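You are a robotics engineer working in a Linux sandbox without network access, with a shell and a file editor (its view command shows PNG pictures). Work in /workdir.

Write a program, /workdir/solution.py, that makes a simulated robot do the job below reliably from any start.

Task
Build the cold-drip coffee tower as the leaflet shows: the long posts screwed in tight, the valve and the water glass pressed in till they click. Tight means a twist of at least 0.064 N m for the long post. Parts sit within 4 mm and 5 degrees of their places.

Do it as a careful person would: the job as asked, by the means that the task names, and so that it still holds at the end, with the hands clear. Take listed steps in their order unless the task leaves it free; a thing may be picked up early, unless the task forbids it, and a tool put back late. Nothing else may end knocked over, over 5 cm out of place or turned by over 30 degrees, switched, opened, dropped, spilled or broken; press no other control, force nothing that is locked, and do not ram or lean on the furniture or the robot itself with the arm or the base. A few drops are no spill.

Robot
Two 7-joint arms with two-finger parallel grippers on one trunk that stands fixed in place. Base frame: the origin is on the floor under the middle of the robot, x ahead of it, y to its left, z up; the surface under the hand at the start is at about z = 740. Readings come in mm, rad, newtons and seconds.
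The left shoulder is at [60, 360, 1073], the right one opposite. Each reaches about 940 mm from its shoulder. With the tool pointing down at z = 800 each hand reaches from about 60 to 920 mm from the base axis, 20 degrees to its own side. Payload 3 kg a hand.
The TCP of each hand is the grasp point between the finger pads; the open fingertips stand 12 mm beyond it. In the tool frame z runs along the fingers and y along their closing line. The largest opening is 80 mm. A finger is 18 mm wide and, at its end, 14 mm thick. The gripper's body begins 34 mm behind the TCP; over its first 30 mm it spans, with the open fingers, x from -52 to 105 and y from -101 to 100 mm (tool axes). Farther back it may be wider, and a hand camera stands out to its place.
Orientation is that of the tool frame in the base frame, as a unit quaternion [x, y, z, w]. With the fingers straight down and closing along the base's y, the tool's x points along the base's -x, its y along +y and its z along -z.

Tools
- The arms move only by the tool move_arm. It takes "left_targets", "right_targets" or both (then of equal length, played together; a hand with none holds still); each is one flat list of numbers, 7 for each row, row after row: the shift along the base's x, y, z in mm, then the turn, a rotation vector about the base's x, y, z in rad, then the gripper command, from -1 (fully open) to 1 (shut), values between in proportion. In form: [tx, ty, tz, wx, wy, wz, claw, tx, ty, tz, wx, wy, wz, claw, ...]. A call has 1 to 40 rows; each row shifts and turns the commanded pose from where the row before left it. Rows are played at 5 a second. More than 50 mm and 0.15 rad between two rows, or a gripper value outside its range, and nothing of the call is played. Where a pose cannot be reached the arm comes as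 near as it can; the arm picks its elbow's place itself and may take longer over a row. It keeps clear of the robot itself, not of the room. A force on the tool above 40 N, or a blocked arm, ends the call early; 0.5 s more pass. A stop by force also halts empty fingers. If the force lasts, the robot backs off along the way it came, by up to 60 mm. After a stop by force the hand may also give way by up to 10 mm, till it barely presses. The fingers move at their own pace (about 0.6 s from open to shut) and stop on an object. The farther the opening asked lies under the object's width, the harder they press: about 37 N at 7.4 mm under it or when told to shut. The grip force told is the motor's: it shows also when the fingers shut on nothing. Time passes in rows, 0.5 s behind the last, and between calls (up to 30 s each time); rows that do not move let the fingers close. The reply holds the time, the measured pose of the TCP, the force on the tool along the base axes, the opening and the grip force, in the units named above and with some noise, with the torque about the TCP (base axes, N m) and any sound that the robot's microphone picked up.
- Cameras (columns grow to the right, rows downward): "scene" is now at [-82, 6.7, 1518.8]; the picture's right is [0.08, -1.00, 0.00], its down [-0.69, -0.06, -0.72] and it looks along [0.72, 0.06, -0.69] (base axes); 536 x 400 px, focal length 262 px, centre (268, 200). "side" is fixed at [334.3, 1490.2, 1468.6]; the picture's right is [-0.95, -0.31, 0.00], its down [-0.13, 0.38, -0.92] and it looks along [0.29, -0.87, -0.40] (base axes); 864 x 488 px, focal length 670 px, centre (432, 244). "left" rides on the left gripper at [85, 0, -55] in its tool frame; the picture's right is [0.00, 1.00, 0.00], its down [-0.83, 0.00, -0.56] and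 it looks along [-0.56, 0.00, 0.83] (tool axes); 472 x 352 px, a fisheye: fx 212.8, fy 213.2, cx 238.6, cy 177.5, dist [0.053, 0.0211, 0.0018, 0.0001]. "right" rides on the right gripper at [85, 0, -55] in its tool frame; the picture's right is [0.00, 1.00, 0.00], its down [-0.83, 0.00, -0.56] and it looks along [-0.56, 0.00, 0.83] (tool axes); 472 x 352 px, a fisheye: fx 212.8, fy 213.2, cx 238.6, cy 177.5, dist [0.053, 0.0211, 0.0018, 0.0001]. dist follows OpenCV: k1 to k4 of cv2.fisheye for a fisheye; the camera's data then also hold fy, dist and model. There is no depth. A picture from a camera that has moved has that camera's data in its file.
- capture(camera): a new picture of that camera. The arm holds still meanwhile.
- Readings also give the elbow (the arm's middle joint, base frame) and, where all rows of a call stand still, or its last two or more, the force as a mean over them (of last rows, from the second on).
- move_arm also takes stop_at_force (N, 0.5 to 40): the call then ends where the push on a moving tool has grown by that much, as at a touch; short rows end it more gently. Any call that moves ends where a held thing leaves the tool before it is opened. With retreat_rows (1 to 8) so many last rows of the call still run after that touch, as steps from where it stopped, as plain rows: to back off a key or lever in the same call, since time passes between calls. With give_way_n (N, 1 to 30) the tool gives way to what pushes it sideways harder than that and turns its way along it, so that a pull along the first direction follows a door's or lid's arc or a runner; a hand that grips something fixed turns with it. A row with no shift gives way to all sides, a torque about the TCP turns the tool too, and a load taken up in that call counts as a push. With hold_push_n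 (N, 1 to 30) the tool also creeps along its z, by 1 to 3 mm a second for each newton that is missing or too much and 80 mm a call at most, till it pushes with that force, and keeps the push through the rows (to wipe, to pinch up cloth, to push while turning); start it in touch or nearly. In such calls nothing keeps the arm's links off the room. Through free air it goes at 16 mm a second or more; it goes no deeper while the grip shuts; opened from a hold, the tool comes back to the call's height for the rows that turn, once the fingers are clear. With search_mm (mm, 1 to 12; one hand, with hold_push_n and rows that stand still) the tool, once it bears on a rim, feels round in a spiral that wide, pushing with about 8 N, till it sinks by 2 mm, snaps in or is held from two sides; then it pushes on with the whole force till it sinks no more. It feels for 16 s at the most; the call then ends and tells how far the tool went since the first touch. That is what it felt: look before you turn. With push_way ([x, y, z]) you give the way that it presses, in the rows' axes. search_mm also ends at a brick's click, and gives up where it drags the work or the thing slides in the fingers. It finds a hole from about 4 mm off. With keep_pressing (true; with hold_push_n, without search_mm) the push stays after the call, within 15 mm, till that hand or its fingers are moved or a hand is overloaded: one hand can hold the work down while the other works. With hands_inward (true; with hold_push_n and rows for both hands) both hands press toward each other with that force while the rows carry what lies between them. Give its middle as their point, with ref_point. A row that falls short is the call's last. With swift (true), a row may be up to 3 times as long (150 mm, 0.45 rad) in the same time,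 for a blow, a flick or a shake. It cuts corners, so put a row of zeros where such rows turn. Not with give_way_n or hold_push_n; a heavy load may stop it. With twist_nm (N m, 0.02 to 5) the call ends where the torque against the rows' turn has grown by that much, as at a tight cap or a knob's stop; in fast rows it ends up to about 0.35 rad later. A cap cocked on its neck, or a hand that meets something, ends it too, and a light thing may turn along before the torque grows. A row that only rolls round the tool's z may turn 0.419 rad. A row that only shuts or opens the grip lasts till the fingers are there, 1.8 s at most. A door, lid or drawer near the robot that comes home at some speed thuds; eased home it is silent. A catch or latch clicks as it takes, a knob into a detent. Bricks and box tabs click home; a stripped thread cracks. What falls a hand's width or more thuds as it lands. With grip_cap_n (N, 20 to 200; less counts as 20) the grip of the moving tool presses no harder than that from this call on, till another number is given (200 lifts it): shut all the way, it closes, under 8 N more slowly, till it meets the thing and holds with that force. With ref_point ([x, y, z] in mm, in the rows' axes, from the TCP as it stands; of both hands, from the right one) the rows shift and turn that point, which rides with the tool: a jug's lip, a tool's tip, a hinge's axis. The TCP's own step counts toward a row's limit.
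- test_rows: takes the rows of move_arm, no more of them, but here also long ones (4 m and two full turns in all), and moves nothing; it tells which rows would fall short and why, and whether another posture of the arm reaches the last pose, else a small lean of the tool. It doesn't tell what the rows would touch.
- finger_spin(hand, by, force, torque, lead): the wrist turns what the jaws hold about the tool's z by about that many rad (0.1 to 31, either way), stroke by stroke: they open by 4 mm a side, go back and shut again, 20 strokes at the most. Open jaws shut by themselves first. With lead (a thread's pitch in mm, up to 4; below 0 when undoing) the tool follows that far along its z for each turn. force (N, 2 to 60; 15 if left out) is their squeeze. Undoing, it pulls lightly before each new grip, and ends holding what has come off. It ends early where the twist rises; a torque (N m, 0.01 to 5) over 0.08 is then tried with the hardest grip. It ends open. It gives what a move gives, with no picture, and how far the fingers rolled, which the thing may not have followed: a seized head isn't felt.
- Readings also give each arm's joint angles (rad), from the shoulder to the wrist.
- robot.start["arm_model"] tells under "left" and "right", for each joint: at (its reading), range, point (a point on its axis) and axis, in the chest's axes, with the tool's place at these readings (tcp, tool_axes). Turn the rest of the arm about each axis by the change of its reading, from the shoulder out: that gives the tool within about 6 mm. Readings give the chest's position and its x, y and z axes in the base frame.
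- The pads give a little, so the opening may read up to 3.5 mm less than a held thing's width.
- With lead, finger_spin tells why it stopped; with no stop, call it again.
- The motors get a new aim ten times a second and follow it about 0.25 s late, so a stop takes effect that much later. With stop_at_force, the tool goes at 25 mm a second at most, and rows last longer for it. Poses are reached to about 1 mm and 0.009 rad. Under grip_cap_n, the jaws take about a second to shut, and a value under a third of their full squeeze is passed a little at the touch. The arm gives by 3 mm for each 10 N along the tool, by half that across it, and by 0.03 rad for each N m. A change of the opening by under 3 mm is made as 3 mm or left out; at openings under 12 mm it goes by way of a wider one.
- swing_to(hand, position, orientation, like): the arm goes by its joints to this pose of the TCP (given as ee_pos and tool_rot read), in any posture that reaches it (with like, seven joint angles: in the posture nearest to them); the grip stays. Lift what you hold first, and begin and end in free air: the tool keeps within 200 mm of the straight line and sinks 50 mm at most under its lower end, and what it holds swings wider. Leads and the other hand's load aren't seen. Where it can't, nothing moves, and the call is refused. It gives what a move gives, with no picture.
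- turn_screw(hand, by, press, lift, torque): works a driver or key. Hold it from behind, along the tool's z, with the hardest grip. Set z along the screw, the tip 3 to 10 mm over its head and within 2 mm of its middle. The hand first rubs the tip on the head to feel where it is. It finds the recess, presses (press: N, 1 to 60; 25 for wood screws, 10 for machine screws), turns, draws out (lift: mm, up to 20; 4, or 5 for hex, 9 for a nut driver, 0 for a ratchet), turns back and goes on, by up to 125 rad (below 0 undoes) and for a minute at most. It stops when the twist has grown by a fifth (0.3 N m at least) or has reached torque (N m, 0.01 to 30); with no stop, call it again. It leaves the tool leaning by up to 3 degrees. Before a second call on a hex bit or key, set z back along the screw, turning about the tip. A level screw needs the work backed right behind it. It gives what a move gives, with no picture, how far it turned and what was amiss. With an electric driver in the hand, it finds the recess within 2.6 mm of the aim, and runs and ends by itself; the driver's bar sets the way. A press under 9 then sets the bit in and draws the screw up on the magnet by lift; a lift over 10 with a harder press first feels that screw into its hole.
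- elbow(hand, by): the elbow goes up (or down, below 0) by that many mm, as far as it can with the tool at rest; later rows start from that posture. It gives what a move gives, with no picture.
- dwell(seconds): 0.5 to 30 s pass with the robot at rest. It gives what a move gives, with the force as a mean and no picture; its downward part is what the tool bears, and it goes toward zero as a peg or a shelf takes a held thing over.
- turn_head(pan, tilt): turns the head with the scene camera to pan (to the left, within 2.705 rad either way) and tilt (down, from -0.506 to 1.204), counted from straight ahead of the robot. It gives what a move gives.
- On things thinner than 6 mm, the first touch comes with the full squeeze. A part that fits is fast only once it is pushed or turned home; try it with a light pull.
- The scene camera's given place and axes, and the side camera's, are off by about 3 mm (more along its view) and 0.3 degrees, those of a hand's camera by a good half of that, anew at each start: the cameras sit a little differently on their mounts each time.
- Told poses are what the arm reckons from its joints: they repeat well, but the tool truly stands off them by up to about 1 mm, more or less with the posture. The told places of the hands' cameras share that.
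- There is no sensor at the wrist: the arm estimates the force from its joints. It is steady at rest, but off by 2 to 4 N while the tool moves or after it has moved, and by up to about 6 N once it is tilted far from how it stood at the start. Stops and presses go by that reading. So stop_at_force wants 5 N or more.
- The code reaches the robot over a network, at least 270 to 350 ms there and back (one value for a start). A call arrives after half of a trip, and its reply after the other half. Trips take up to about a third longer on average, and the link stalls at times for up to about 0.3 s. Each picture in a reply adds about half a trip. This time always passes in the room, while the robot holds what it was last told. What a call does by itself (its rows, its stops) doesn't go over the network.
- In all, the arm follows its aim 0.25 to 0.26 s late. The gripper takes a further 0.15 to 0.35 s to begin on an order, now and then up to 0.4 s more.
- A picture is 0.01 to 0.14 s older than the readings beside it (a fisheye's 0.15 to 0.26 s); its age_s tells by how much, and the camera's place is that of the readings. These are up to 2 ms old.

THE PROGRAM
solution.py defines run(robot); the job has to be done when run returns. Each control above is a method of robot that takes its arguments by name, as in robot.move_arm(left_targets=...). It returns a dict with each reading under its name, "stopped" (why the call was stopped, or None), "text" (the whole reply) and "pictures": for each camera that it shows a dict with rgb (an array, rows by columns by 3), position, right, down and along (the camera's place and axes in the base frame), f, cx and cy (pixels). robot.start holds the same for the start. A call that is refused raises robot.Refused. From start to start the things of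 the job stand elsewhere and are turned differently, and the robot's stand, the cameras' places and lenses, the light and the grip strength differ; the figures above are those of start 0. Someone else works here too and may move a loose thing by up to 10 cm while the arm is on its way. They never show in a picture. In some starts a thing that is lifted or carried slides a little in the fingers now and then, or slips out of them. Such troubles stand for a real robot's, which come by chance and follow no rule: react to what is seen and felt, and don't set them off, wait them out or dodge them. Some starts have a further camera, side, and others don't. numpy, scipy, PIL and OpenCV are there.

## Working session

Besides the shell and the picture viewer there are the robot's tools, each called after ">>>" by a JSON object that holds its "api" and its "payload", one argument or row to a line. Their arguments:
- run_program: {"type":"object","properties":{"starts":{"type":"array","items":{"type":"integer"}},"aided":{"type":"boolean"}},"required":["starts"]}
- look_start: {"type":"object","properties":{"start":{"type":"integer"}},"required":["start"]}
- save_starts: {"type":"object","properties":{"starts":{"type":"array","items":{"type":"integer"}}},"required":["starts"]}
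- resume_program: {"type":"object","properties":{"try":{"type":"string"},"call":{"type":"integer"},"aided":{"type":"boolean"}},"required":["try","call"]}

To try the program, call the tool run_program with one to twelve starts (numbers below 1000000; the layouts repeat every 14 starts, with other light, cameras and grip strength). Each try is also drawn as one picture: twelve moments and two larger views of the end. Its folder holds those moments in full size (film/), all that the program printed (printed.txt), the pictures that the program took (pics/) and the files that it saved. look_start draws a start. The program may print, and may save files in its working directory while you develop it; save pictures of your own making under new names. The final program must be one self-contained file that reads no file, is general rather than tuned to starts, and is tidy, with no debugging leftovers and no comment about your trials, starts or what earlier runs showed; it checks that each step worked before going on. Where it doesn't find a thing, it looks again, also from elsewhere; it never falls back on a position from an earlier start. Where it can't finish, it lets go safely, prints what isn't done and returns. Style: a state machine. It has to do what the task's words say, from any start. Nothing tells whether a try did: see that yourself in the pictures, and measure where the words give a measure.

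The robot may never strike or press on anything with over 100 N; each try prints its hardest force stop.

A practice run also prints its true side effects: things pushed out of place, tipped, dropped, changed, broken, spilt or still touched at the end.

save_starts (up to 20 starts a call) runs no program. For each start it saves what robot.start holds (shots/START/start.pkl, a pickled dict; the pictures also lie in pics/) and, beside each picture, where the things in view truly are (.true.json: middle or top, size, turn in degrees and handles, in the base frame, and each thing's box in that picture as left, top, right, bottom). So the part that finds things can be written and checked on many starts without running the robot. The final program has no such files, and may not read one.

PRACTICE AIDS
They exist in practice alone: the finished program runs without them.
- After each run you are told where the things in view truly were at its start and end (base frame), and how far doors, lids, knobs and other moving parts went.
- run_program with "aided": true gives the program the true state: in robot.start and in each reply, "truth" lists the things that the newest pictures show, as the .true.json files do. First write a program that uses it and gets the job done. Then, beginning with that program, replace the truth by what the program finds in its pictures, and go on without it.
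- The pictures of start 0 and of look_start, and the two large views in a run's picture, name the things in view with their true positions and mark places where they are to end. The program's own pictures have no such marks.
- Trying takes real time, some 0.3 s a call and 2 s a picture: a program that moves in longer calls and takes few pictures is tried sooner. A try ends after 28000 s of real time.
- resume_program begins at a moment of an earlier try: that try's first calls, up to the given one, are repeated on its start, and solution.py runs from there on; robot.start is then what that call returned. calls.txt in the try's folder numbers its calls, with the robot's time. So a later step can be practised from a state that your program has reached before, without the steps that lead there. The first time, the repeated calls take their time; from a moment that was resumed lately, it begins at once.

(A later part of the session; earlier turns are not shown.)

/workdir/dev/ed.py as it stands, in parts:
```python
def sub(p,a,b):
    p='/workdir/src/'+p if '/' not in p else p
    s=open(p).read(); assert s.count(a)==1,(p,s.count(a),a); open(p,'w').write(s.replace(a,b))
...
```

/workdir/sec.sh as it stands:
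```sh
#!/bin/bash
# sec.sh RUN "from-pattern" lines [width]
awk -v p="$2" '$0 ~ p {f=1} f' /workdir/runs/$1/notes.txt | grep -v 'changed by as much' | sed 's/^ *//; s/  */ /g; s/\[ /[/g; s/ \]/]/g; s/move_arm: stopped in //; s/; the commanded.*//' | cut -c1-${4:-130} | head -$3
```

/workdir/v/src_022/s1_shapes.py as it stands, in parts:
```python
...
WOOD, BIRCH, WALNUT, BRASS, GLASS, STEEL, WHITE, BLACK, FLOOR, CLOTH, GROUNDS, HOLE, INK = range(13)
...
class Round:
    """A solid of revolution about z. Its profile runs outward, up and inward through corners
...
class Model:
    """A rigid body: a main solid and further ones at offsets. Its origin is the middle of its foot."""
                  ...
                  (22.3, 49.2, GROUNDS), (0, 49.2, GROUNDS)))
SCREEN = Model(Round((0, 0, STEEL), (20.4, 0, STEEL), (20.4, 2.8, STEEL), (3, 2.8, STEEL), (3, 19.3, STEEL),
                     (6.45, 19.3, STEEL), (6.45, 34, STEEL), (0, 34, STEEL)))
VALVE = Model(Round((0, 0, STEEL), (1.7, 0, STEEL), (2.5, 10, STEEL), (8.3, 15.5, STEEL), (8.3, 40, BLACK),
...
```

```bash
cd /workdir; sed -n 260,500p src/s8*.py; cat dev/harness.py
```

```text
            raise self.lost('it lies otherwise than it did')

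    def grasp(self):
        """Goes to the part, looking as it gets nearer, and shuts the fingers on it."""
        world, name, hold = self.world, self.name, self.hold
        self.use(hold.hand)
        hand, grip, tool, views = self.hand, inv(hold.part) @ hold.tool, hold.tool, []
        hand.set_gap(self.widest_gap(tool, hold.width))
        hand.travel(backed(tool, 70), self.world.others())
        for back in (35, 15):
            views.append(self.look())
            self.follow(views)
            part = alike(world[name].T, PARTS[name], hold.part)
            tool = part @ grip
            hand.feel(backed(tool, back))
        hand.move(tool, 4, stop_at_force=8)
        if not hand.near(tool, 4):
            raise Trouble('the fingers met something')
        self.look()
        load = world[name].at(frame((inv(tool) @ hand.T)[1, 3] * Y) @ inv(hand.T) @ part)
        at = (inv(tool) @ hand.T)[:3, 3]  # DEBUG
        hand.grip(hold.width + 3)
        hand.grip(0)
        note('gap', hand.gap - hold.width, at)  # DEBUG
        if not -5 < hand.gap - hold.width < 3:
            hand.grip(hold.width + PLAY)
            raise self.lost('the fingers did not close on it as they should')
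        hand.load = load
        del world.things[name]
        return self.lift

    def lift(self):
        hand = self.hand
        for _ in range(3):
            stopped = hand.move(raised(hand.aim, rise(hand.held, self.world.others())), 10)
            self.look()
            if stopped:
                raise Trouble(stopped)
            if rise(hand.held, self.world.others()) < 12:
                break
        return self.carry

    def carry(self):
        """Takes the load to a little above where it goes."""
        hand, things = self.hand, self.world.others()
        hold = plan_setting(hand, self.target, things)
        note('setting', describe(hold))  # DEBUG
        if not hold.hand:
            return self.find_rest
        self.target = self.target.at(hold.part)
        hand.travel(raised(hold.tool, rise(self.target, things) + 22), things, self.toll)
        return self.insert if self.seating else self.lay

    def find_rest(self):
        """Chooses a place to lay the load down: so that it rests, or else in any way."""
        hand, things = self.hand, self.world.others()
        self.moves[self.name] += 1
        failed = None if self.seating else self.target.middle
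        for shun, rests in ((failed, None), (None, None), (None, {slant: slant for slant in range(0, 181, 15)})):
            stops = [stop for stop, _ in resting_places(self.world, hand.held, things, [hand], shun, rests)]
            costs = [plan_setting(hand, stop, things).cost for stop in stops]
            if min(costs, default=np.inf) < np.inf and self.moves[self.name] < 2 * PATIENCE:
                self.target, self.seating = stops[np.argmin(costs)], False
                return self.carry
        return self.give_up

    def lay(self):
        """Sets the load down on a flat top."""
        hand = self.hand
        self.look()
        hand.feel(raised(alike(self.target.T, self.target.model, hand.held.T) @ inv(hand.load.T), 6))
        hand.lower(25, 5)
        self.let_go()
        self.world.doubt(self.name)
        return self.search

    def insert(self):
        """Lowers the load into its seat. Where it meets a rim, it tries the likeliest spot that is left."""
        hand, name, step, views = self.hand, self.name, STEPS[self.name], []
        for height in (rise(self.target, self.world.others()), step.depth + 6):
            views.append(self.look())
            seat = alike(self.world.true_seat(name, views), PARTS[name], hand.held.T)
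            hand.feel(raised(seat @ inv(hand.load.T), height))
        self.target, groping = self.target.at(seat), Groping(step.play, name in DISCS)
        for _ in range(16):
            hand.feel(raised(seat @ groping.best @ inv(hand.load.T), step.depth + 4))
            touched = hand.lower(step.depth + 14, 11 if name in DISCS else 7)
            note('peck', groping.best[:2, 3], np.degrees(groping.best[1, 0]), '->', (inv(seat) @ hand.held.T)[:3, 3], touched)  # DEBUG
            if touched and self.height() < step.depth - 3.5:
                return self.press
            groping.rule_out(inv(seat) @ hand.held.T)
            hand.move(raised(hand.aim, max(step.depth + 5 - self.height(), 5)), 5)
            self.look()
        raise Trouble('it does not go in')

    def height(self):
        """How high the load is above its seat."""
        return (self.hand.held.T - self.target.T)[2, 3]

    def press(self):
        """Pushes the load, which has entered its seat, home: till it clicks, or else till it is down."""
        hand, clicks = self.hand, STEPS[self.name].clicks
        slack, hand.heard = 2.5 + THREAD * (self.name in LONG_POSTS), ''
        for force in (30, 34, 37) if clicks else (12, 18):
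            if 'snap' in hand.heard if clicks else self.height() < slack:
                break
            hand.lower(self.height() + 20, force)
            hand.move(raised(hand.T, 0.5))
            self.look()
            note('press', self.height())  # DEBUG
        if 'snap' not in hand.heard and self.height() > slack + 1:
            raise Trouble('it does not go home')
        if self.name in LONG_POSTS:
            self.turned[self.name] = 0
            return self.reach_post
        self.let_go()
        return self.accept if 'snap' in hand.heard else self.check

    def reach_post(self):
        """Brings a hand straight above a long post that stands in its hole."""
        world, name, hand = self.world, self.name, self.hand
        if hand.load:
            world.set_base(frame((hand.held.T - world.seat(name).T)[:3, 3]) @ world['base'].T)
            if angle_between(hand.T[:3, 2], -Z) < 0.05 and norm((hand.T - hand.held.T)[:2, 3]) < 4:
                hand.load = None
                world.put(world.seat(name))
                return self.screw
            self.let_go()
        world.put(world.seat(name))
        hold = plan_screwing(self.hands, world[name], world.others(name))
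        if not hold.hand:
            raise Trouble('no hand can get above it')
        self.use(hold.hand)
        self.hand.set_gap(34)
        self.hand.travel(raised(hold.tool, 50), self.world.others())
        world.refit_tower([self.look()])
        world.put(world.seat(name))
        self.hand.feel(frame(world[name].T[:3, 3] - hold.part[:3, 3]) @ hold.tool)
        return self.screw

    def wind_back(self):
        """Opens the fingers round the post and rolls the hand back as far as it goes."""
        hand = self.hand
        hand.grip(28)
        hand.roll(hand.roll_room()[0])
        hand.move(frame(self.world[self.name].T[:3, 3] + SCREW_GRIP * Z, axes(-Z, hand.T[:3, 0])), 5)

    def screw(self):
        """Turns a long post down, stroke by stroke, as far as it surely runs free."""
        hand, name = self.hand, self.name
        while self.turned[name] < FREE_RUN - 0.3:
            self.wind_back()
            hand.grip(0)
            if abs(hand.gap - 14) > 3:
                hand.grip(28)
                raise self.lost('it is not between the fingers')
            angle = hand.roll(min(hand.roll_room()[1], FREE_RUN - self.turned[name]), 0.3, PITCH)
            self.turned[name] += angle
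            note('stroke', angle, hand.T[:3, 3] - self.world[name].T[:3, 3]) if norm((hand.T - self.world[name].T)[:2, 3]) > 1.5 or angle < 2 else None  # DEBUG
            if angle < 0.2:
                raise Trouble('the hand cannot turn it')
        return self.tighten

    def tighten(self):
        """Turns a long post on till its twist rises, and then again to see that it goes no further."""
        hand, name = self.hand, self.name
        for _ in range(10):
            self.wind_back()
            reply = hand.call('finger_spin', hand=hand.side, by=4, force=20, torque=TIGHT, lead=PITCH)
            hand.set_gap(hand.gap)
            self.turned[name] += reply['fingers rolled']
            note('spin', reply['fingers rolled'], self.turned[name], reply['strokes'], hand.T[:3, 3] - self.world[name].T[:3, 3])  # DEBUG
            self.world.set_base(frame((hand.T - self.world[name].T)[:3, 3]) @ self.world['base'].T)
            self.world.put(self.world.seat(name))
            if 'twist' in (reply['stopped'] or '') and reply['fingers rolled'] < 0.6:
                self.back_off()
                return self.accept
        raise Trouble('it does not get tight')

    def check(self):
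        """Looks whether a part sits in its seat, and if in doubt from all round."""
        world, name, hand = self.world, self.name, self.hand
        if world.sits(name, [self.look()]) or world.sits(name, hand.scan(world['base'].middle, self.world.others())):
            return self.accept
        raise self.lost('it is not in its seat')

    def accept(self):
        """Counts a part as built."""
        world, name = self.world, self.name
        world.built.append(name)
        world.put(world.seat(name))
        if name in LONG_POSTS:
            world.refit_tower([self.look()])
        check_truth(world, name)  # DEBUG
        return self.choose

    def recover(self):
        """Gets the hand free after a step has gone wrong. A load is tried once more and then laid down."""
        hand = self.hand
        if hand.load and hand.gap < SHUT_GAP:
            self.lost('it has slipped out')
        if hand.load:
            hand.move(raised(hand.aim, rise(hand.held, self.world.others())), 10)
            self.look()
            again = self.seating and self.troubles[self.name] % 2 and self.troubles[self.name] < PATIENCE
            return self.carry if again else self.find_rest
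        if not self.world.table:
            return self.survey if self.troubles[self.name] < 3 else self.give_up
        if self.name in self.turned:
            hand.grip(28)
        if clearance(carried(hand.T, hand.balls()), self.world.others()) < 20:
            self.back_off(40)
        return self.choose

    def finish(self):
        self.use(None)
        return self.report

    def give_up(self):
        """Sets down what is held, right where the hand is, and draws the hands back as far as that works."""
        with suppress(Trouble):
            if self.hand.load:
                for _ in range(10):
                    if self.hand.lower(50, 5):
                        break
                self.let_go()
            if self.world.table:
                self.use(None)
        return self.report

    def report(self):
        left = [name for name in STEPS if name not in self.world.built]
        print('Not done: ' + ', '.join(left) if left else 'The tower is built.')


def run(robot):
    robot = Recorder(robot)  # DEBUG
    if resume(robot): return  # DEBUG
    job = Job(robot)
    job.run(job.survey)


# ---- dev harness (never part of the final file)
import pickle as _pk, time as _tm, traceback as _tb
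np.set_printoptions(suppress=True, precision=2, linewidth=200)
REC = None
def note(*a):
    out = ['%.2f' % x if isinstance(x, (float, np.floating)) else str(x).replace('  ', ' ').replace('[ ', '[') for x in a]
    if REC is None: return print(*out)
    print(('%d %.0fs' % (REC.n, REC.time)) if a[0] == '==' else '    ', *out, file=REC.notes, flush=True)
def describe(h):
    if h.cost == np.inf: return 'NONE'
    G = inv(h.part) @ h.tool
    return '%s c%.1f tilt%.0f phi%.0f h%.0f' % (h.hand.side[0], h.cost, np.degrees(angle_between(h.tool[:3, 2], -Z)), np.degrees(np.arctan2(G[2, 0], -G[2, 2])), (G @ [0, 0, 3.5, 1])[2])
TN = {'base': 'tower base', 'flask': 'coffee flask', 'valve': 'drip valve', 'lid': 'walnut lid'}
def check_truth(w, name=None):
    if REC is None: return
    REC.dump(w)
    tt = REC.truth['things'] if isinstance(REC.truth, dict) and REC.truth else REC.truth
    out = []
    for n in ([name, 'base'] if name else PARTS):
        c = [t for t in tt if t['name'] == TN.get(n, n.rstrip(' 123'))]
        if c and n in w.things:
            t = min(c, key=lambda t: norm(w[n].middle - t['centre'])); e = t['centre'] - w[n].middle
            if name or norm(e) > 3: out.append('%s %s %d' % (n, e.round(1), t['tilt']))
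    if out: note('TRUTH', *out)
def against_truth(thing):
    if REC is None or not REC.truth: return ''
    tt = REC.truth['things'] if isinstance(REC.truth, dict) else REC.truth
    c = [t for t in tt if t['name'] == TN.get(thing.name, thing.name.rstrip(' 123'))]
    if not c: return ''
    t = min(c, key=lambda t: norm(thing.middle - t['centre'])); e = t['centre'] - thing.middle; d = t['tilt'] - np.degrees(angle_between(thing.axis, Z))
    yaw = (t['yaw'] + {'top shelf': 150}.get(thing.name, 90) - np.degrees(np.arctan2(thing.T[1, 0], thing.T[0, 0])) + 60) % 120 - 60 if thing.name in DISCS else 0
    return 'WRONG %s tilt %.0f yaw %.1f' % (e.round(1), d, yaw) if norm(e) > 3 or abs(d) > 3 or abs(yaw) > 1.3 else ''
def _named():
    return {k: v for k, v in globals().items() if isinstance(v, Model) or (isinstance(v, type) and v.__module__ == Model.__module__)}
class _P(_pk.Pickler):
    def persistent_id(s, o):
        if isinstance(o, Recorder): return 'REC'
        if isinstance(o, (Model, type)): return s.names.get(id(o))
class _U(_pk.Unpickler):
    def persistent_load(s, k): return REC if k == 'REC' else globals()[k]
def save_state(job, state):
    note('==', state.__name__, job.name)
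    keep = [(h.eye, h.eye.hands, h.eye.rays, h.eye.rim) for h in job.hands]
    for e, *_ in keep: e.hands, e.rays, e.rim = {}, None, None
    with open('states.pkl', 'ab') as f:
        p = _P(f); p.names = {id(v): k for k, v in _named().items()}; p.dump((REC.n, state.__name__, job))
    for e, a, b, c in keep: e.hands, e.rays, e.rim = a, b, c
def load_states(folder):
    out = []
    with open(folder + '/states.pkl', 'rb') as f:
        while True:
            try: out.append(_U(f).load())
            except EOFError: return out
def revive(job):
    for h in job.hands:
        e = h.eye
        xy = (grid(np.arange(e.shape[0]), np.arange(e.shape[1]))[:, ::-1] * 2 + 0.5 - e.centre) / e.focal
        angles = np.linspace(0, 1.6, 200); angle = np.interp(norm(xy, axis=1), e.bend(angles), angles)
        e.rays = np.c_[unit(xy) * np.sin(angle)[:, None], np.cos(angle)]; e.rim = angle > 1.06
    return job
RESUME = None
def resume(robot):
    if RESUME is None: return False
    folder, call = RESUME[:2]
    n, name, job = [s for s in load_states(folder) if s[0] == call][RESUME[2] if len(RESUME) > 2 else 0]
    REC.n = call; revive(job)
    if 'experiment' in globals(): experiment(job)
    else: job.run(getattr(job, name))
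    return True
class Recorder:
    def __init__(s, robot):
        global REC
        REC = s
        s._r, s.start, s.Refused, s.f, s.n, s.time, s.truth = robot, robot.start, robot.Refused, open('log.pkl', 'wb'), 0, 0, {}
        s.notes = open('notes.txt', 'w')
        s.keep('start', {}, robot.start)
    def dump(s, w):
        with open('worlds.pkl', 'ab') as f: _pk.dump((s.n, {n: t.T for n, t in list(w.things.items()) + ([('table', w.table)] if w.table else [])}, list(w.built)), f)
    def keep(s, name, k, r):
        _pk.dump((name, k, r), s.f); s.f.flush()
        if isinstance(r, dict):
            s.time = r.get('time', s.time); s.last = r
            if r.get('truth'): s.truth = r['truth']
    def __getattr__(s, name):
        def f(**k):
            try: r = getattr(s._r, name)(**k)
            except s.Refused as e:
                note('REFUSED', name, str(e)); raise
            s.n += 1; s.keep(name, k, r)
            if r.get('stopped'): note('[%d] %s: %s' % (s.n, name, r['stopped'][:110]))
            for key in r:
                if 'sound' in key or 'hear' in key: note('[%d] %s: %s' % (s.n, key, r[key]))
            return r
        return f
_print = print
def print(*a, **k):
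    _print(*a, **k)
    if REC is not None and 'file' not in k: _print('!!', *a, file=REC.notes, flush=True)
```

```bash
cd /workdir/dev; cat held.py mkheld.py heldv.py; cat par.sh; ls
```

```text
"""held.py PATTERN half: replays fit_held along the recorded carries"""
from render import *
import re, types, lab
lab.note = lambda *a: None
def carries(pattern, half=None):
    out = [c for f in sorted(glob.glob('/workdir/v/held_*.pkl')) for c in pickle.load(open(f, 'rb')) if re.search(pattern, c['run'] + ' ' + c['name'])]
    for c in out if half is None else out[half::2]:
        e = Eye.__new__(Eye); e.__dict__.update(c['eye']); revive(types.SimpleNamespace(hands=[types.SimpleNamespace(eye=e)])); c['e'] = e
        yield c
def replay(c, most=7):
    load, down = Thing(c['name'], PARTS[c['name']], c['T']), c['down']
    for i, pic, gap, truth, state in c['looks'][:most]:
        v = View(pic, c['e'], gap); downs, down = np.array([down, -v.tool[2, :3]]), -v.tool[2, :3]
        t, q = fit_held(load.at(v.tool @ load.T), v, downs); load = t.at(inv(v.tool) @ t.T)
        if truth: yield i, state, v, t, q, (truth['centre'] - t.middle) @ v.tool[:3, :3], truth['tilt'] - np.degrees(angle_between(t.axis, Z)), truth
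if __name__ == '__main__':
    stats = {}; t0 = time.time(); n = 0
    for c in carries(sys.argv[1], int(sys.argv[2]) if len(sys.argv) > 2 else None):
        bad = []
        for i, state, v, t, q, e, dt, _ in replay(c):
            n += 1; stats.setdefault(c['name'].rstrip(' 123'), []).append(np.r_[e, dt, q])
            if norm(e) > 2.6 or abs(dt) > 3.5: bad.append('%d%s %.2f %s %+.0f' % (i, state[0], q, e.round().astype(int), dt))
        if bad: print(c['run'], c['name'], len(bad), '/', min(7, len(c['looks'])), '|', ' | '.join(bad[:1] + bad[1:][-1:]))
    for k, s in stats.items(): s = np.array(s); print(k, len(s), 'bad', ((norm(s[:, :3], axis=1) > 2.6) | (abs(s[:, 3]) > 3.5)).sum(), 'median', np.median(s, 0), 'abs', np.median(abs(s[:, :4]), 0))
    print('%.2f s a look' % ((time.time() - t0) / n))
"""collects the pictures of held parts, with the truth, into v/held_RUN.pkl"""
from render import *
for d in sys.argv[1:]:
    d = d.rstrip('/').split('/')[-1]
    if os.path.exists('/workdir/v/held_%s.pkl' % d): continue
    log = LOG(d); st = load_states('/workdir/runs/' + d); out = []
    for k, (c, state, job) in enumerate(st):
        if state != 'lift': continue
        h = job.hand; end = next((x[0] for x in st[k:] if not x[2].hand.load), len(log) - 1); looks = []; gap = h.gap
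        for i in range(c + 1, end + 1):
            name, kw, r = log[i]
            if name == 'capture':
                if gap < 1.5 or gap > h.gap + 4: break
                tt = r['truth']['things'] if isinstance(r['truth'], dict) else r['truth']
                v = View(r['pictures'][h.side], h.eye, gap); m = (v.tool @ h.load.T @ np.r_[h.load.model.middle, 1])[:3]
                cand = [t for t in tt if t['name'] == TN.get(job.name, job.name.rstrip(' 123'))]
                looks.append((i, r['pictures'][h.side], gap, min(cand, key=lambda t: norm(m - t['centre'])) if cand else None, [x[1] for x in st if x[0] < i][-1]))
            else: gap = r[h.side + '_finger_gap']
        out.append(dict(run=d, name=job.name, T=h.load.T, eye=h.eye.__dict__, down=job.down, looks=looks))
    pickle.dump(out, open('/workdir/v/held_%s.pkl' % d, 'wb')); print(d, len(out), sum(len(o['looks']) for o in out))
"""heldv.py 'PATTERN:call' ...: estimate (cyan) and truth (red)"""
from held import *
def true_pose(v, t, truth):
    a = np.radians(np.arange(-60, 60, 0.5)); R = spin(a[:, None] * v.tool[:3, 1]) @ t.T[:3, :3]
    lever = t.middle - v.tool[:3, 3]; M = v.tool[:3, 3] + spin(a[:, None] * v.tool[:3, 1]) @ lever
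    k = (np.abs(np.degrees(angle_between(R[:, :, 2], Z)) - truth['tilt']) + 0.02 * norm(M - truth['centre'], axis=1) + 0.5 * abs(a)).argmin()
    return t.at(frame(truth['centre'] + Z - R[k] @ t.model.middle, R[k]))
def draw(v, things, size=370):
    t = things[0]; uv, d = v.project(t.middle); r = max(18, int(t.model.radius / d * 213 * 1.3)); z = size / (2 * r)
    im = cv2.warpAffine(np.clip((v.rgb / 255) ** 0.7 * 280, 0, 255).astype(np.uint8), np.array([[z, 0, size / 2 - z * uv[0]], [0, z, size / 2 - z * uv[1]]]), (size, size), flags=cv2.INTER_CUBIC)
    for t, col in zip(things, [(0, 255, 255), (255, 0, 0)]):
        eye = (inv(t.T) @ v.T)[:3, 3]; P = place(t.T, t.model.edges(eye, 1.5)[0]); p, seen = v.sight(P, v.cover([]))
        for u, w in (p[seen] - uv) * z + size / 2: cv2.circle(im, (int(round(u)), int(round(w))), 1, col, -1)
    return im
if __name__ == '__main__':
    ims = []
    for a in sys.argv[1:]:
        pat, call = a.split(':')
        for c in carries(pat):
            if int(call) in [l[0] for l in c['looks']]:
                for i, state, v, t, q, e, dt, truth in replay(c, 99):
                    if i == int(call): ims.append(draw(v, [t, true_pose(v, t, truth)])); cv2.putText(ims[-1], '%s %.2f' % (a, q), (5, 15), 0, 0.5, (255, 255, 0)); break
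    ims += [ims[0] * 0] * (-len(ims) % 4)
    cv2.imwrite('/workdir/v/hv.png', np.vstack([np.hstack(ims[k:k + 4]) for k in range(0, len(ims), 4)])[..., ::-1])
#!/bin/bash
# par.sh script "args1" "args2"
cd /workdir/dev; export OMP_NUM_THREADS=1 OPENBLAS_NUM_THREADS=1
(python3 $1 $2 > ../v/o1 2>&1 & python3 $1 $3 > ../v/o2 2>&1; wait); cat ../v/o1 ../v/o2 | sed 's/  */ /g'
cam.py
cc.py
cv.py
data.py
dims.py
e1.py
e2.py
e3.py
e4.py
e5.py
e6.py
e7.py
e8.py
ed.py
gmm.py
gv.py
harness.py
held.py
heldv.py
hv.py
kin.py
lab.py
lib0.py
lib1.py
mkheld.py
mont.py
par.sh
prof.py
pv.py
render.py
slips.py
t1.py
t10.py
t11.py
t12.py
t13.py
t14.py
t15.py
t2.py
t3.py
t4.py
t5.py
t6.py
t7.py
t8.py
t9.py
t_arm.py
t_kin.py
train.py
truth.py
undef.py
x1.py
x2.py
x3.py
```

```bash
cd /workdir/dev; ./par.sh held.py "screen 0" "screen 1" | cut -c1-200
```

```text
021_start7 drip screen 3 / 3 | 313l 0.61 [2 0 2] -4 | 317i 0.56 [2 0 2] +4
022_start29 drip screen 6 / 7 | 337l 0.44 [-1 -1 4] -1 | 352r 0.53 [-1 0 4] +0
022_start32 drip screen 2 / 3 | 459l 0.63 [2 1 2] -1 | 461i 0.52 [3 0 1] +2
022_start40 drip screen 6 / 7 | 325i 0.56 [-1 0 5] +3 | 340i 0.47 [-1 0 5] +1
drip screen 32 bad 17 median [ 0.4 -0.15 1.86 0.57 0.53] abs [1.16 0.32 1.86 0.71]
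0.27 s a look
017_start2 drip screen 1 / 1 | 295l 0.48 [ 10 0 -10] +10
021_start0 drip screen 3 / 3 | 287l 0.49 [1 0 3] -2 | 291i 0.47 [ 1 -1 3] +2
022_start29 drip screen 4 / 7 | 301i 0.53 [1 0 3] -3 | 312r 0.08 [ 5 0 14] -5
022_start29 drip screen 4 / 4 | 377l 0.55 [1 0 2] -5 | 387p 0.07 [3 0 2] -0
022_start35 drip screen 1 / 3 | 340i 0.61 [2 0 1] +3
022_start40 drip screen 4 / 5 | 380i 0.55 [ 0 -1 3] -0 | 391p 0.11 [-1 0 4] -0
drip screen 29 bad 17 median [ 1.41 -0.26 1.9 -0.19 0.49] abs [1.41 0.32 2.05 1.56]
0.24 s a look
```

```bash
cd /workdir/dev; python3 heldv.py 022_start40:325 022_start40:340 022_start29:337 022_start29:301 021_start7:313 021_start0:287 022_start32:459 022_start35:340 && echo ok
```

```text
ok
```

View /workdir/v/hv.png

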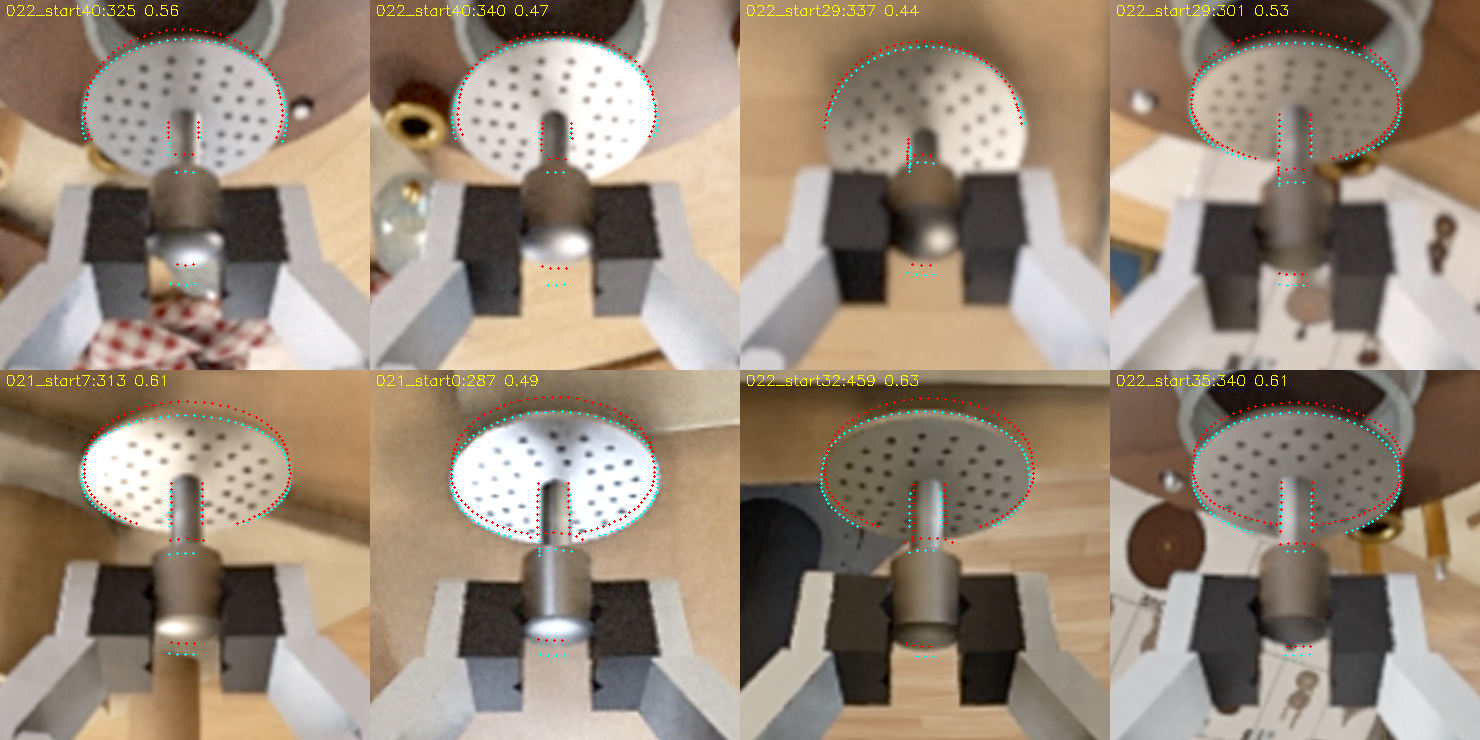

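```bash
cd /workdir; ./py - <<'EOF'
from ed import *
sub('s1_shapes.py', """SCREEN = Model(Round((0, 0, STEEL), (20.4, 0, STEEL), (20.4, 2.8, STEEL), (3, 2.8, STEEL), (3, 19.3, STEEL),
                     (6.45, 19.3, STEEL), (6.45, 34, STEEL), (0, 34, STEEL)))""",
"""SCREEN = Model(Round((0, 0, STEEL), (18, 0, STEEL), (20.4, 2.6, STEEL), (3, 2.6, STEEL), (3, 21.3, STEEL),
                     (6.45, 21.3, STEEL), (6.45, 33.3, STEEL), (0, 34, STEEL)))""")
EOF
cat py; head -20 dev/render.py; cat dev/lab.py | head -30; cd dev;  ./par.sh held.py "screen 0" "screen 1" | cut -c1-200
```

```text
#!/bin/bash
# run a script (or stdin) with dev/ on the path
cd /workdir/dev; PYTHONPATH=/workdir/dev:$PYTHONPATH OMP_NUM_THREADS=1 python3 "$@"
from lab import *
def material_at(thing,P):
    Pl=(P-thing.T[:3,3])@thing.T[:3,:3]
    r=[s.probe(Pl-at) for s,at in thing.model.pieces]
    d=np.array([x[0] for x in r]); m=np.array([x[1] for x in r])
    d=np.abs(d); 
    for k,(s,at) in enumerate(thing.model.pieces):
        if k and isinstance(s,Round) and s.a[:,1].max()==0: d[k]-=0.7
    return m[d.argmin(0),np.arange(len(P))]
def labels(view,things):
    depth=view.eye.hand_depth(view.gap).copy(); lab=np.where(depth<FAR,-2,-1); who=np.full(len(lab),-1)
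    T=view.T
    for k,t in enumerate(things):
        i,d,_=view.trace(t); near=d<depth[i]; i,d=i[near],d[near]
        depth[i]=d; who[i]=k; lab[i]=material_at(t,T[:3,3]+view.eye.rays[i]@T[:3,:3].T*(d[:,None]-0.6))
    return lab.reshape(view.eye.shape),who.reshape(view.eye.shape),depth.reshape(view.eye.shape)
def overlay(view,things,zoom=2,others=None,gain=1.25,box=None):
    im=cv2.resize(np.clip(view.rgb*gain,0,255).astype(np.uint8),None,fx=zoom,fy=zoom,interpolation=cv2.INTER_CUBIC)
    for t in things:
        if t.T is None: continue
"""offline helpers: exec the src modules into one namespace"""
import glob,pickle,sys,time,os
sys.path.insert(0,'/workdir/dev')
for f in sorted(glob.glob('/workdir/src/s*.py')):
    exec(compile(open(f).read(),f,'exec'),globals())
exec(compile(open('/workdir/dev/harness.py').read(),'harness','exec'),globals())
from mont import montage
from truth import truth
np.set_printoptions(suppress=True,precision=2,linewidth=170)
def heading(v): return np.arctan2(v[..., 1], v[..., 0])
def L(r): return pickle.load(open('/workdir/runs/%s/pics.pkl'%r,'rb'))
MODELS={'tower base':BASE,'cup shelf':CUP_SHELF,'top shelf':TOP_SHELF,'long post':LONG_POST,'short post':SHORT_POST,'coffee flask':FLASK,'grounds cup':CUP,'drip screen':SCREEN,'drip valve':VALVE,'water glass':WATER_GLASS,'walnut lid':LID}
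def LOG(r):
    if isinstance(r,tuple): r=sorted(glob.glob('/workdir/runs/%03d_start%d'%r))[-1].split('/')[-1]
    out=[]
    with open('/workdir/runs/%s/log.pkl'%r,'rb') as f:
        while True:
            try: out.append(pickle.load(f))
            except EOFError: return out
CAMERA = frame((85, 0, -55), np.c_[Y, (-0.8262, 0, -0.5633), (-0.5633, 0, 0.8262)])
def start_tool(log,h,p):
    r=log[0][2]
    if h in r.get('pictures',{}): return told_pose(p)@inv(told_pose(r['pictures'][h]))@frame(r[h+'_ee_pos'],Rotation.from_quat(r[h+'_tool_rot']).as_matrix())
    return told_pose(p)@inv(CAMERA)
def log_views(log):
    eyes={}; V=[]; gap={'left':80,'right':80}
    for n,(name,k,r) in enumerate(log):
        if not isinstance(r,dict): continue
        for h in gap: gap[h]=r.get(h+'_finger_gap',gap[h])
        if name=='capture' and k['camera'] in gap:
021_start7 drip screen 2 / 3 | 313l 0.54 [0 0 3] -3 | 315i 0.47 [ 0 -1 3] +3
022_start40 drip screen 4 / 7 | 333p 0.08 [-2 -1 2] -0 | 340i 0.51 [-1 0 2] +1
drip screen 32 bad 6 median [-0.16 -0.14 1.67 0.51 0.54] abs [0.49 0.33 1.67 0.61]
0.19 s a look
017_start2 drip screen 1 / 1 | 295l 0.43 [ 10 0 -11] +12
021_start0 drip screen 3 / 3 | 287l 0.53 [0 0 3] -0 | 291i 0.42 [ 0 -1 1] -7
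022_start29 drip screen 1 / 4 | 377l 0.48 [ 0 0 -1] -4
drip screen 29 bad 5 median [-0. -0.34 1.03 -0.31 0.48] abs [0.39 0.34 1.09 1.81]
0.19 s a look
```

```bash
cd /workdir/dev; ./par.sh held.py ". 0" ". 1" | cut -c1-170 | sort -k2,3 
```

```text
lid 10 bad 0 median [ 0.74 0.14 0.57 -0.22 0.5 ] abs [0.74 0.31 0.79 0.66]
flask 12 bad 0 median [ 0.06 -0.04 1.45 -0.32 0.71] abs [0.26 0.26 1.45 0.34]
lid 23 bad 8 median [-0.25 -0.33 0.86 -0.2 0.39] abs [1.23 0.34 0.86 0.25]
flask 24 bad 0 median [ 0.26 -0.52 1.44 0. 0.72] abs [0.4 0.52 1.44 0.29]
valve 29 bad 10 median [-0.42 -0.42 0.59 -0.06 0.57] abs [1.08 0.53 1.1 0.97]
valve 31 bad 10 median [ 0.92 0.01 0.45 -0.07 0.5 ] abs [1.06 0.51 1.2 1.04]
grounds cup 12 bad 2 median [-0.05 -0.42 1.72 -0.21 0.6 ] abs [0.18 0.42 1.72 0.31]
grounds cup 24 bad 1 median [-0.14 -0.03 1.79 -0.08 0.6 ] abs [0.29 0.31 1.79 0.44]
017_start2 drip screen 1 / 1 | 295l 0.43 [ 10 0 -11] +12
021_start0 drip screen 3 / 3 | 287l 0.53 [0 0 3] -0 | 291i 0.42 [ 0 -1 1] -7
021_start7 drip screen 2 / 3 | 313l 0.54 [0 0 3] -3 | 315i 0.47 [ 0 -1 3] +3
022_start29 drip screen 1 / 4 | 377l 0.48 [ 0 0 -1] -4
022_start40 drip screen 4 / 7 | 333p 0.08 [-2 -1 2] -0 | 340i 0.51 [-1 0 2] +1
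water glass 28 bad 11 median [-0.67 -0.47 1.09 0.35 0.66] abs [0.72 0.47 2.11 0.43]
water glass 37 bad 2 median [-0.39 0.02 1.66 0.19 0.63] abs [0.61 0.31 1.66 0.48]
017_start10 grounds cup 1 / 3 | 267l 0.54 [0 0 0] -4
022_start29 grounds cup 1 / 3 | 280i 0.70 [0 0 3] -0
022_start40 grounds cup 1 / 3 | 301l 0.62 [ 0 -1 2] -0
022_start29 lid 2 / 3 | 716i 0.39 [3 0 0] -2 | 718i 0.39 [ 3 0 -1] +2
022_start32 lid 6 / 7 | 688i 0.16 [-3 0 2] -0 | 707i 0.10 [-4 -1 2] -0
017_start2 long post 3 1 / 3 | 198i 0.56 [-1 0 3] +0
021_start4 long post 2 1 / 3 | 132i 0.62 [3 0 0] -1
021_start4 long post 3 1 / 3 | 188i 0.64 [3 0 1] +1
022_start29 long post 1 2 / 3 | 80l 0.72 [1 0 3] -0 | 82i 0.71 [1 0 2] +1
022_start32 long post 3 7 / 7 | 186l 0.56 [-1 -1 19] -0 | 207i 0.59 [13 -1 0] +12
short post 47 bad 5 median [ 0.7 -0.23 1.18 -0.14 0.65] abs [0.95 0.35 1.19 0.3 ]
long post 52 bad 1 median [ 0.8 -0.38 1.12 -0.14 0.69] abs [0.8 0.42 1.12 0.36]
short post 57 bad 13 median [ 1.2 -0.33 1.12 -0.2 0.64] abs [1.2 0.43 1.12 0.27]
long post 71 bad 11 median [ 1.2 -0.28 0.98 -0.22 0.67] abs [1.2 0.44 0.98 0.37]
0.31 s a look
0.38 s a look
drip screen 26 bad 4 median [-0.1 -0.16 1.67 0.51 0.54] abs [0.48 0.36 1.67 0.53]
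drip screen 35 bad 7 median [-0.13 -0.32 1.13 -0.31 0.5 ] abs [0.4 0.34 1.17 1.81]
cup shelf 12 bad 0 median [ 0.42 -0.36 0.25 -0.17 0.48] abs [0.42 0.4 0.34 0.25]
top shelf 15 bad 0 median [ 0.09 -0.43 0.16 -0.14 0.53] abs [0.21 0.43 0.26 0.29]
top shelf 27 bad 0 median [-0.19 0.11 0.33 -0.21 0.49] abs [0.42 0.38 0.33 0.26]
cup shelf 28 bad 0 median [ 0.09 -0.35 0.34 -0.32 0.43] abs [0.42 0.49 0.46 0.36]
021_start0 short post 1 1 / 3 | 311i 0.72 [3 0 1] -0
021_start12 short post 1 2 / 3 | 346i 0.72 [ 3 -1 1] -0 | 348i 0.64 [ 2 -1 1] -1
021_start12 short post 3 5 / 5 | 386l 0.70 [ 3 -2 0] -0 | 399p 0.42 [ 2 -1 4] -0
022_start29 short post 1 4 / 5 | 422l 0.58 [-1 1 1] +4 | 435p 0.46 [-2 -1 -1] -2
022_start29 short post 2 3 / 3 | 449l 0.74 [ 2 -1 1] +1 | 453i 0.62 [ 2 -1 1] -0
022_start32 short post 1 1 / 3 | 485i 0.58 [ 1 -1 2] +1
022_start32 short post 2 2 / 3 | 504i 0.63 [0 0 4] -0 | 506i 0.55 [-1 -1 2] -0
017_start10 valve 2 / 4 | 408i 0.57 [-1 0 3] +1 | 414p 0.07 [-2 0 1] -0
021_start0 valve 2 / 2 | 394l 0.49 [-4 0 -2] +15 | 396l 0.60 [-4 0 -3] +16
022_start32 valve 2 / 2 | 567l 0.54 [-1 0 0] -9 | 569l 0.53 [0 0 0] -9
017_start2 valve 3 / 3 | 424l 0.52 [-8 -1 -8] +44 | 428l 0.57 [ -4 0 -10] +44
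021_start0 valve 3 / 4 | 414l 0.65 [ 2 4 -3] +3 | 418i 0.71 [ 1 4 -3] +11
021_start7 valve 4 / 4 | 421l 0.66 [ 3 1 -5] -3 | 431p 0.30 [ 5 1 -5] +1
022_start35 valve 4 / 4 | 444l 0.62 [ 2 1 -3] -2 | 454p 0.28 [ 4 1 -3] +1
017_start3 water glass 4 / 6 | 474r 0.68 [-2 0 -2] +10 | 481l 0.77 [-4 -1 -3] +10
022_start29 water glass 7 / 7 | 536l 0.74 [-3 -1 -4] +11 | 557i 0.81 [-4 -1 -4] +11
022_start32 water glass 2 / 2 | 616l 0.29 [-1 0 4] -1 | 618l 0.29 [-2 0 5] +3
```

```bash
cd /workdir/dev; python3 heldv.py 021_start0:394 017_start2:424 021_start0:414 021_start7:421 022_start35:444 017_start3:481 022_start29:536 022_start32:616 && echo ok
```

```text
ok
```

View /workdir/v/hv.png

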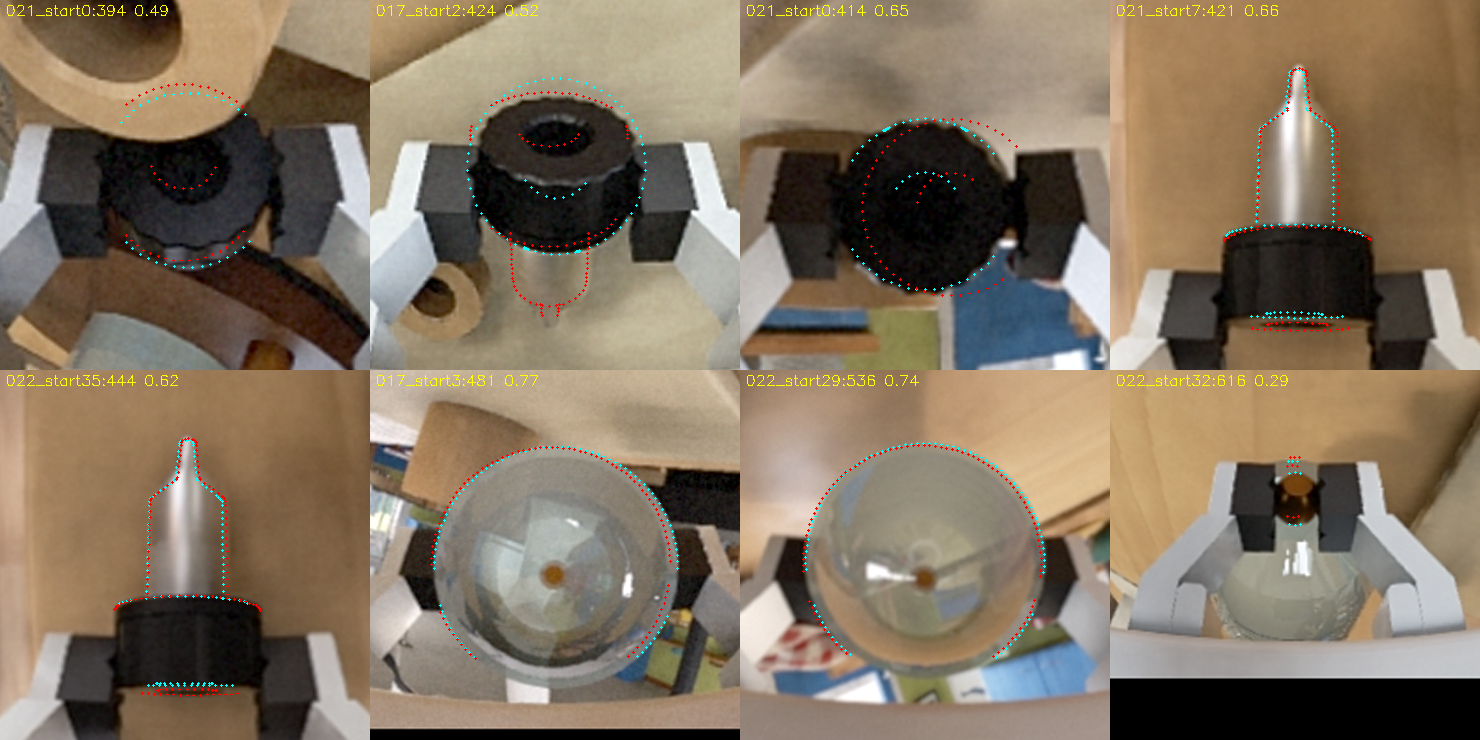

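```bash
cd /workdir/dev; python3 heldv.py 022_start32:186 022_start32:188 022_start32:207 017_start2:295 022_start29:716 022_start32:688 022_start32:707 021_start0:291 && echo ok; cd ..; ./sec.sh 022_start32 "== grasp long post 3" 50 150
```

```text
ok
175 431s == grasp long post 3
follow 0.72 [0.38 -0.49 0.33] 0.25
follow 0.77 [0.05 0.37 0.67] 0.20
gap 0.40 [0.14 -0.53 0.65]
184 451s == lift long post 3
held [0.56 0.58 0.59 0.59 0.59 0.56 0.55] [0.4, 11.5, 17.1, 15.2, 8.2, 0.6, 10.2] True
load 0.56 [-0.08 0. 0.05] 0.35 gap 14.00 WRONG [-0.8 -0.4 -18.6] tilt -0 yaw 0.0
186 452s == carry long post 3
setting l c0.3 tilt0 phi0 h106
187 460s == insert long post 3
held [0.46 0.57 0.51 0.57 0.54 0.51 0.48] [0.5, 16.9, 25.0, 18.3, 13.8, 10.3, 7.3] True
load 0.57 [0.81 0.68 18.29] 1.10 gap 14.00 WRONG [5.9 10.5 0.7] tilt 12 yaw 0.0
tower 0.72 0 [0.74 -0.41 0.92] [0.34 0.22 0.12] 
load 0.56 [0.17 0.02 -0.19] 0.11 gap 14.00 WRONG [6. 9.9 0.8] tilt 12 yaw 0.0
tower 0.71 0 [-0.15 -0.13 0.89] [0.33 0.2 0.01] 
peck [0. 0.] 0.00 -> [0.18 0.4 9.74] True
load 0.61 [0.07 -0.02 -0.71] 0.30 gap 14.00 WRONG [6.3 10.6 -0.8] tilt 11 yaw 0.0
peck [-0.56 -0.4] 0.00 -> [-0.81 -0.56 10.04] True
load 0.59 [-0.11 -0.36 -0.15] 0.15 gap 14.00 WRONG [6.7 11.3 -0.8] tilt 11 yaw 0.0
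peck [0.26 -0.47] 0.00 -> [0.21 -0.02 10.3] True
load 0.58 [-0.1 -0.01 -0.03] 0.05 gap 14.00 WRONG [6.4 11. -1.] tilt 12 yaw 0.0
peck [-0.68 0.69] 0.00 -> [-0.68 0.99 10.14] True
load 0.59 [0.3 -0.05 -0.05] 0.14 gap 14.00 WRONG [6.5 10.9 0.] tilt 12 yaw 0.0
peck [0.05 -1.1] 0.00 -> [0.75 -1.69 10.39] True
load 0.58 [-0.04 -0.1 -0.03] 0.06 gap 14.00 WRONG [6.5 11.1 -0.2] tilt 11 yaw 0.0
peck [0.24 -0.79] 0.00 -> [-0.73 -1.26 10.11] True
load 0.58 [0.19 -0.24 -0.02] 0.13 gap 14.00 WRONG [6. 11.7 0.2] tilt 13 yaw 0.0
peck [0.24 -0.79] 0.00 -> [-0.06 -0.98 10.03] True
load 0.58 [0.15 -0.03 -0.04] 0.07 gap 14.00 WRONG [5.9 11.7 0.] tilt 12 yaw 0.0
peck [-0.95 0.05] 0.00 -> [-0.26 0.05 9.68] True
load 0.60 [0. -0.18 -0.] 0.11 gap 14.00 WRONG [6.9 11.6 0.3] tilt 12 yaw 0.0
peck [1.13 -0.2] 0.00 -> [1.85 0.13 9.7] True
load 0.59 [0.14 -0.13 -0.02] 0.07 gap 14.00 WRONG [7.1 11.8 0.5] tilt 13 yaw 0.0
peck [1. -0.54] 0.00 -> [0.49 -0.92 9.68] True
load 0.58 [0.22 -0.01 -0.05] 0.06 gap 14.00 WRONG [6.3 12.2 -0.3] tilt 13 yaw 0.0
peck [1.01 0.74] 0.00 -> [1.31 1.79 9.47] True
load 0.59 [0.11 0.05 -0.11] 0.07 gap 14.00 WRONG [6.9 12.5 0.5] tilt 14 yaw 0.0
peck [1.01 0.74] 0.00 -> [0.56 0.79 9.75] True
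load 0.58 [0.11 -0.02 -0.02] 0.02 gap 14.00 WRONG [6.9 12.1 0.3] tilt 13 yaw 0.0
peck [1.13 -0.2] 0.00 -> [0.61 -1.25 9.56] True
load 0.58 [0.02 -0.02 -0.07] 0.02 gap 14.00 WRONG [6.7 11.8 -0.3] tilt 13 yaw 0.0
peck [1.13 -0.2] 0.00 -> [1.28 0.02 9.56] True
load 0.58 [-0.02 -0.06 -0.14] 0.04 gap 14.00 WRONG [7.1 12.8 -0.2] tilt 14 yaw 0.0
peck [-1.43 0.34] 0.00 -> [-1.72 0.53 9.28] True
load 0.57 [0.17 0.08 -0.01] 0.08 gap 14.00 WRONG [6.7 12.7 0.4] tilt 14 yaw 0.0
peck [-0.95 0.05] 0.00 -> [-1.04 -0.13 9.59] True
load 0.59 [0.27 -0.04 -0.02] 0.08 gap 14.00 WRONG [6.8 12.1 -0.] tilt 14 yaw 0.0
!! long post 3: it does not go in
255 556s == recover long post 3
load 0.57 [0.14 0.1 -0.06] 0.09 gap 14.00 WRONG [6.6 12.1 -0.2] tilt 14 yaw 0.0
```

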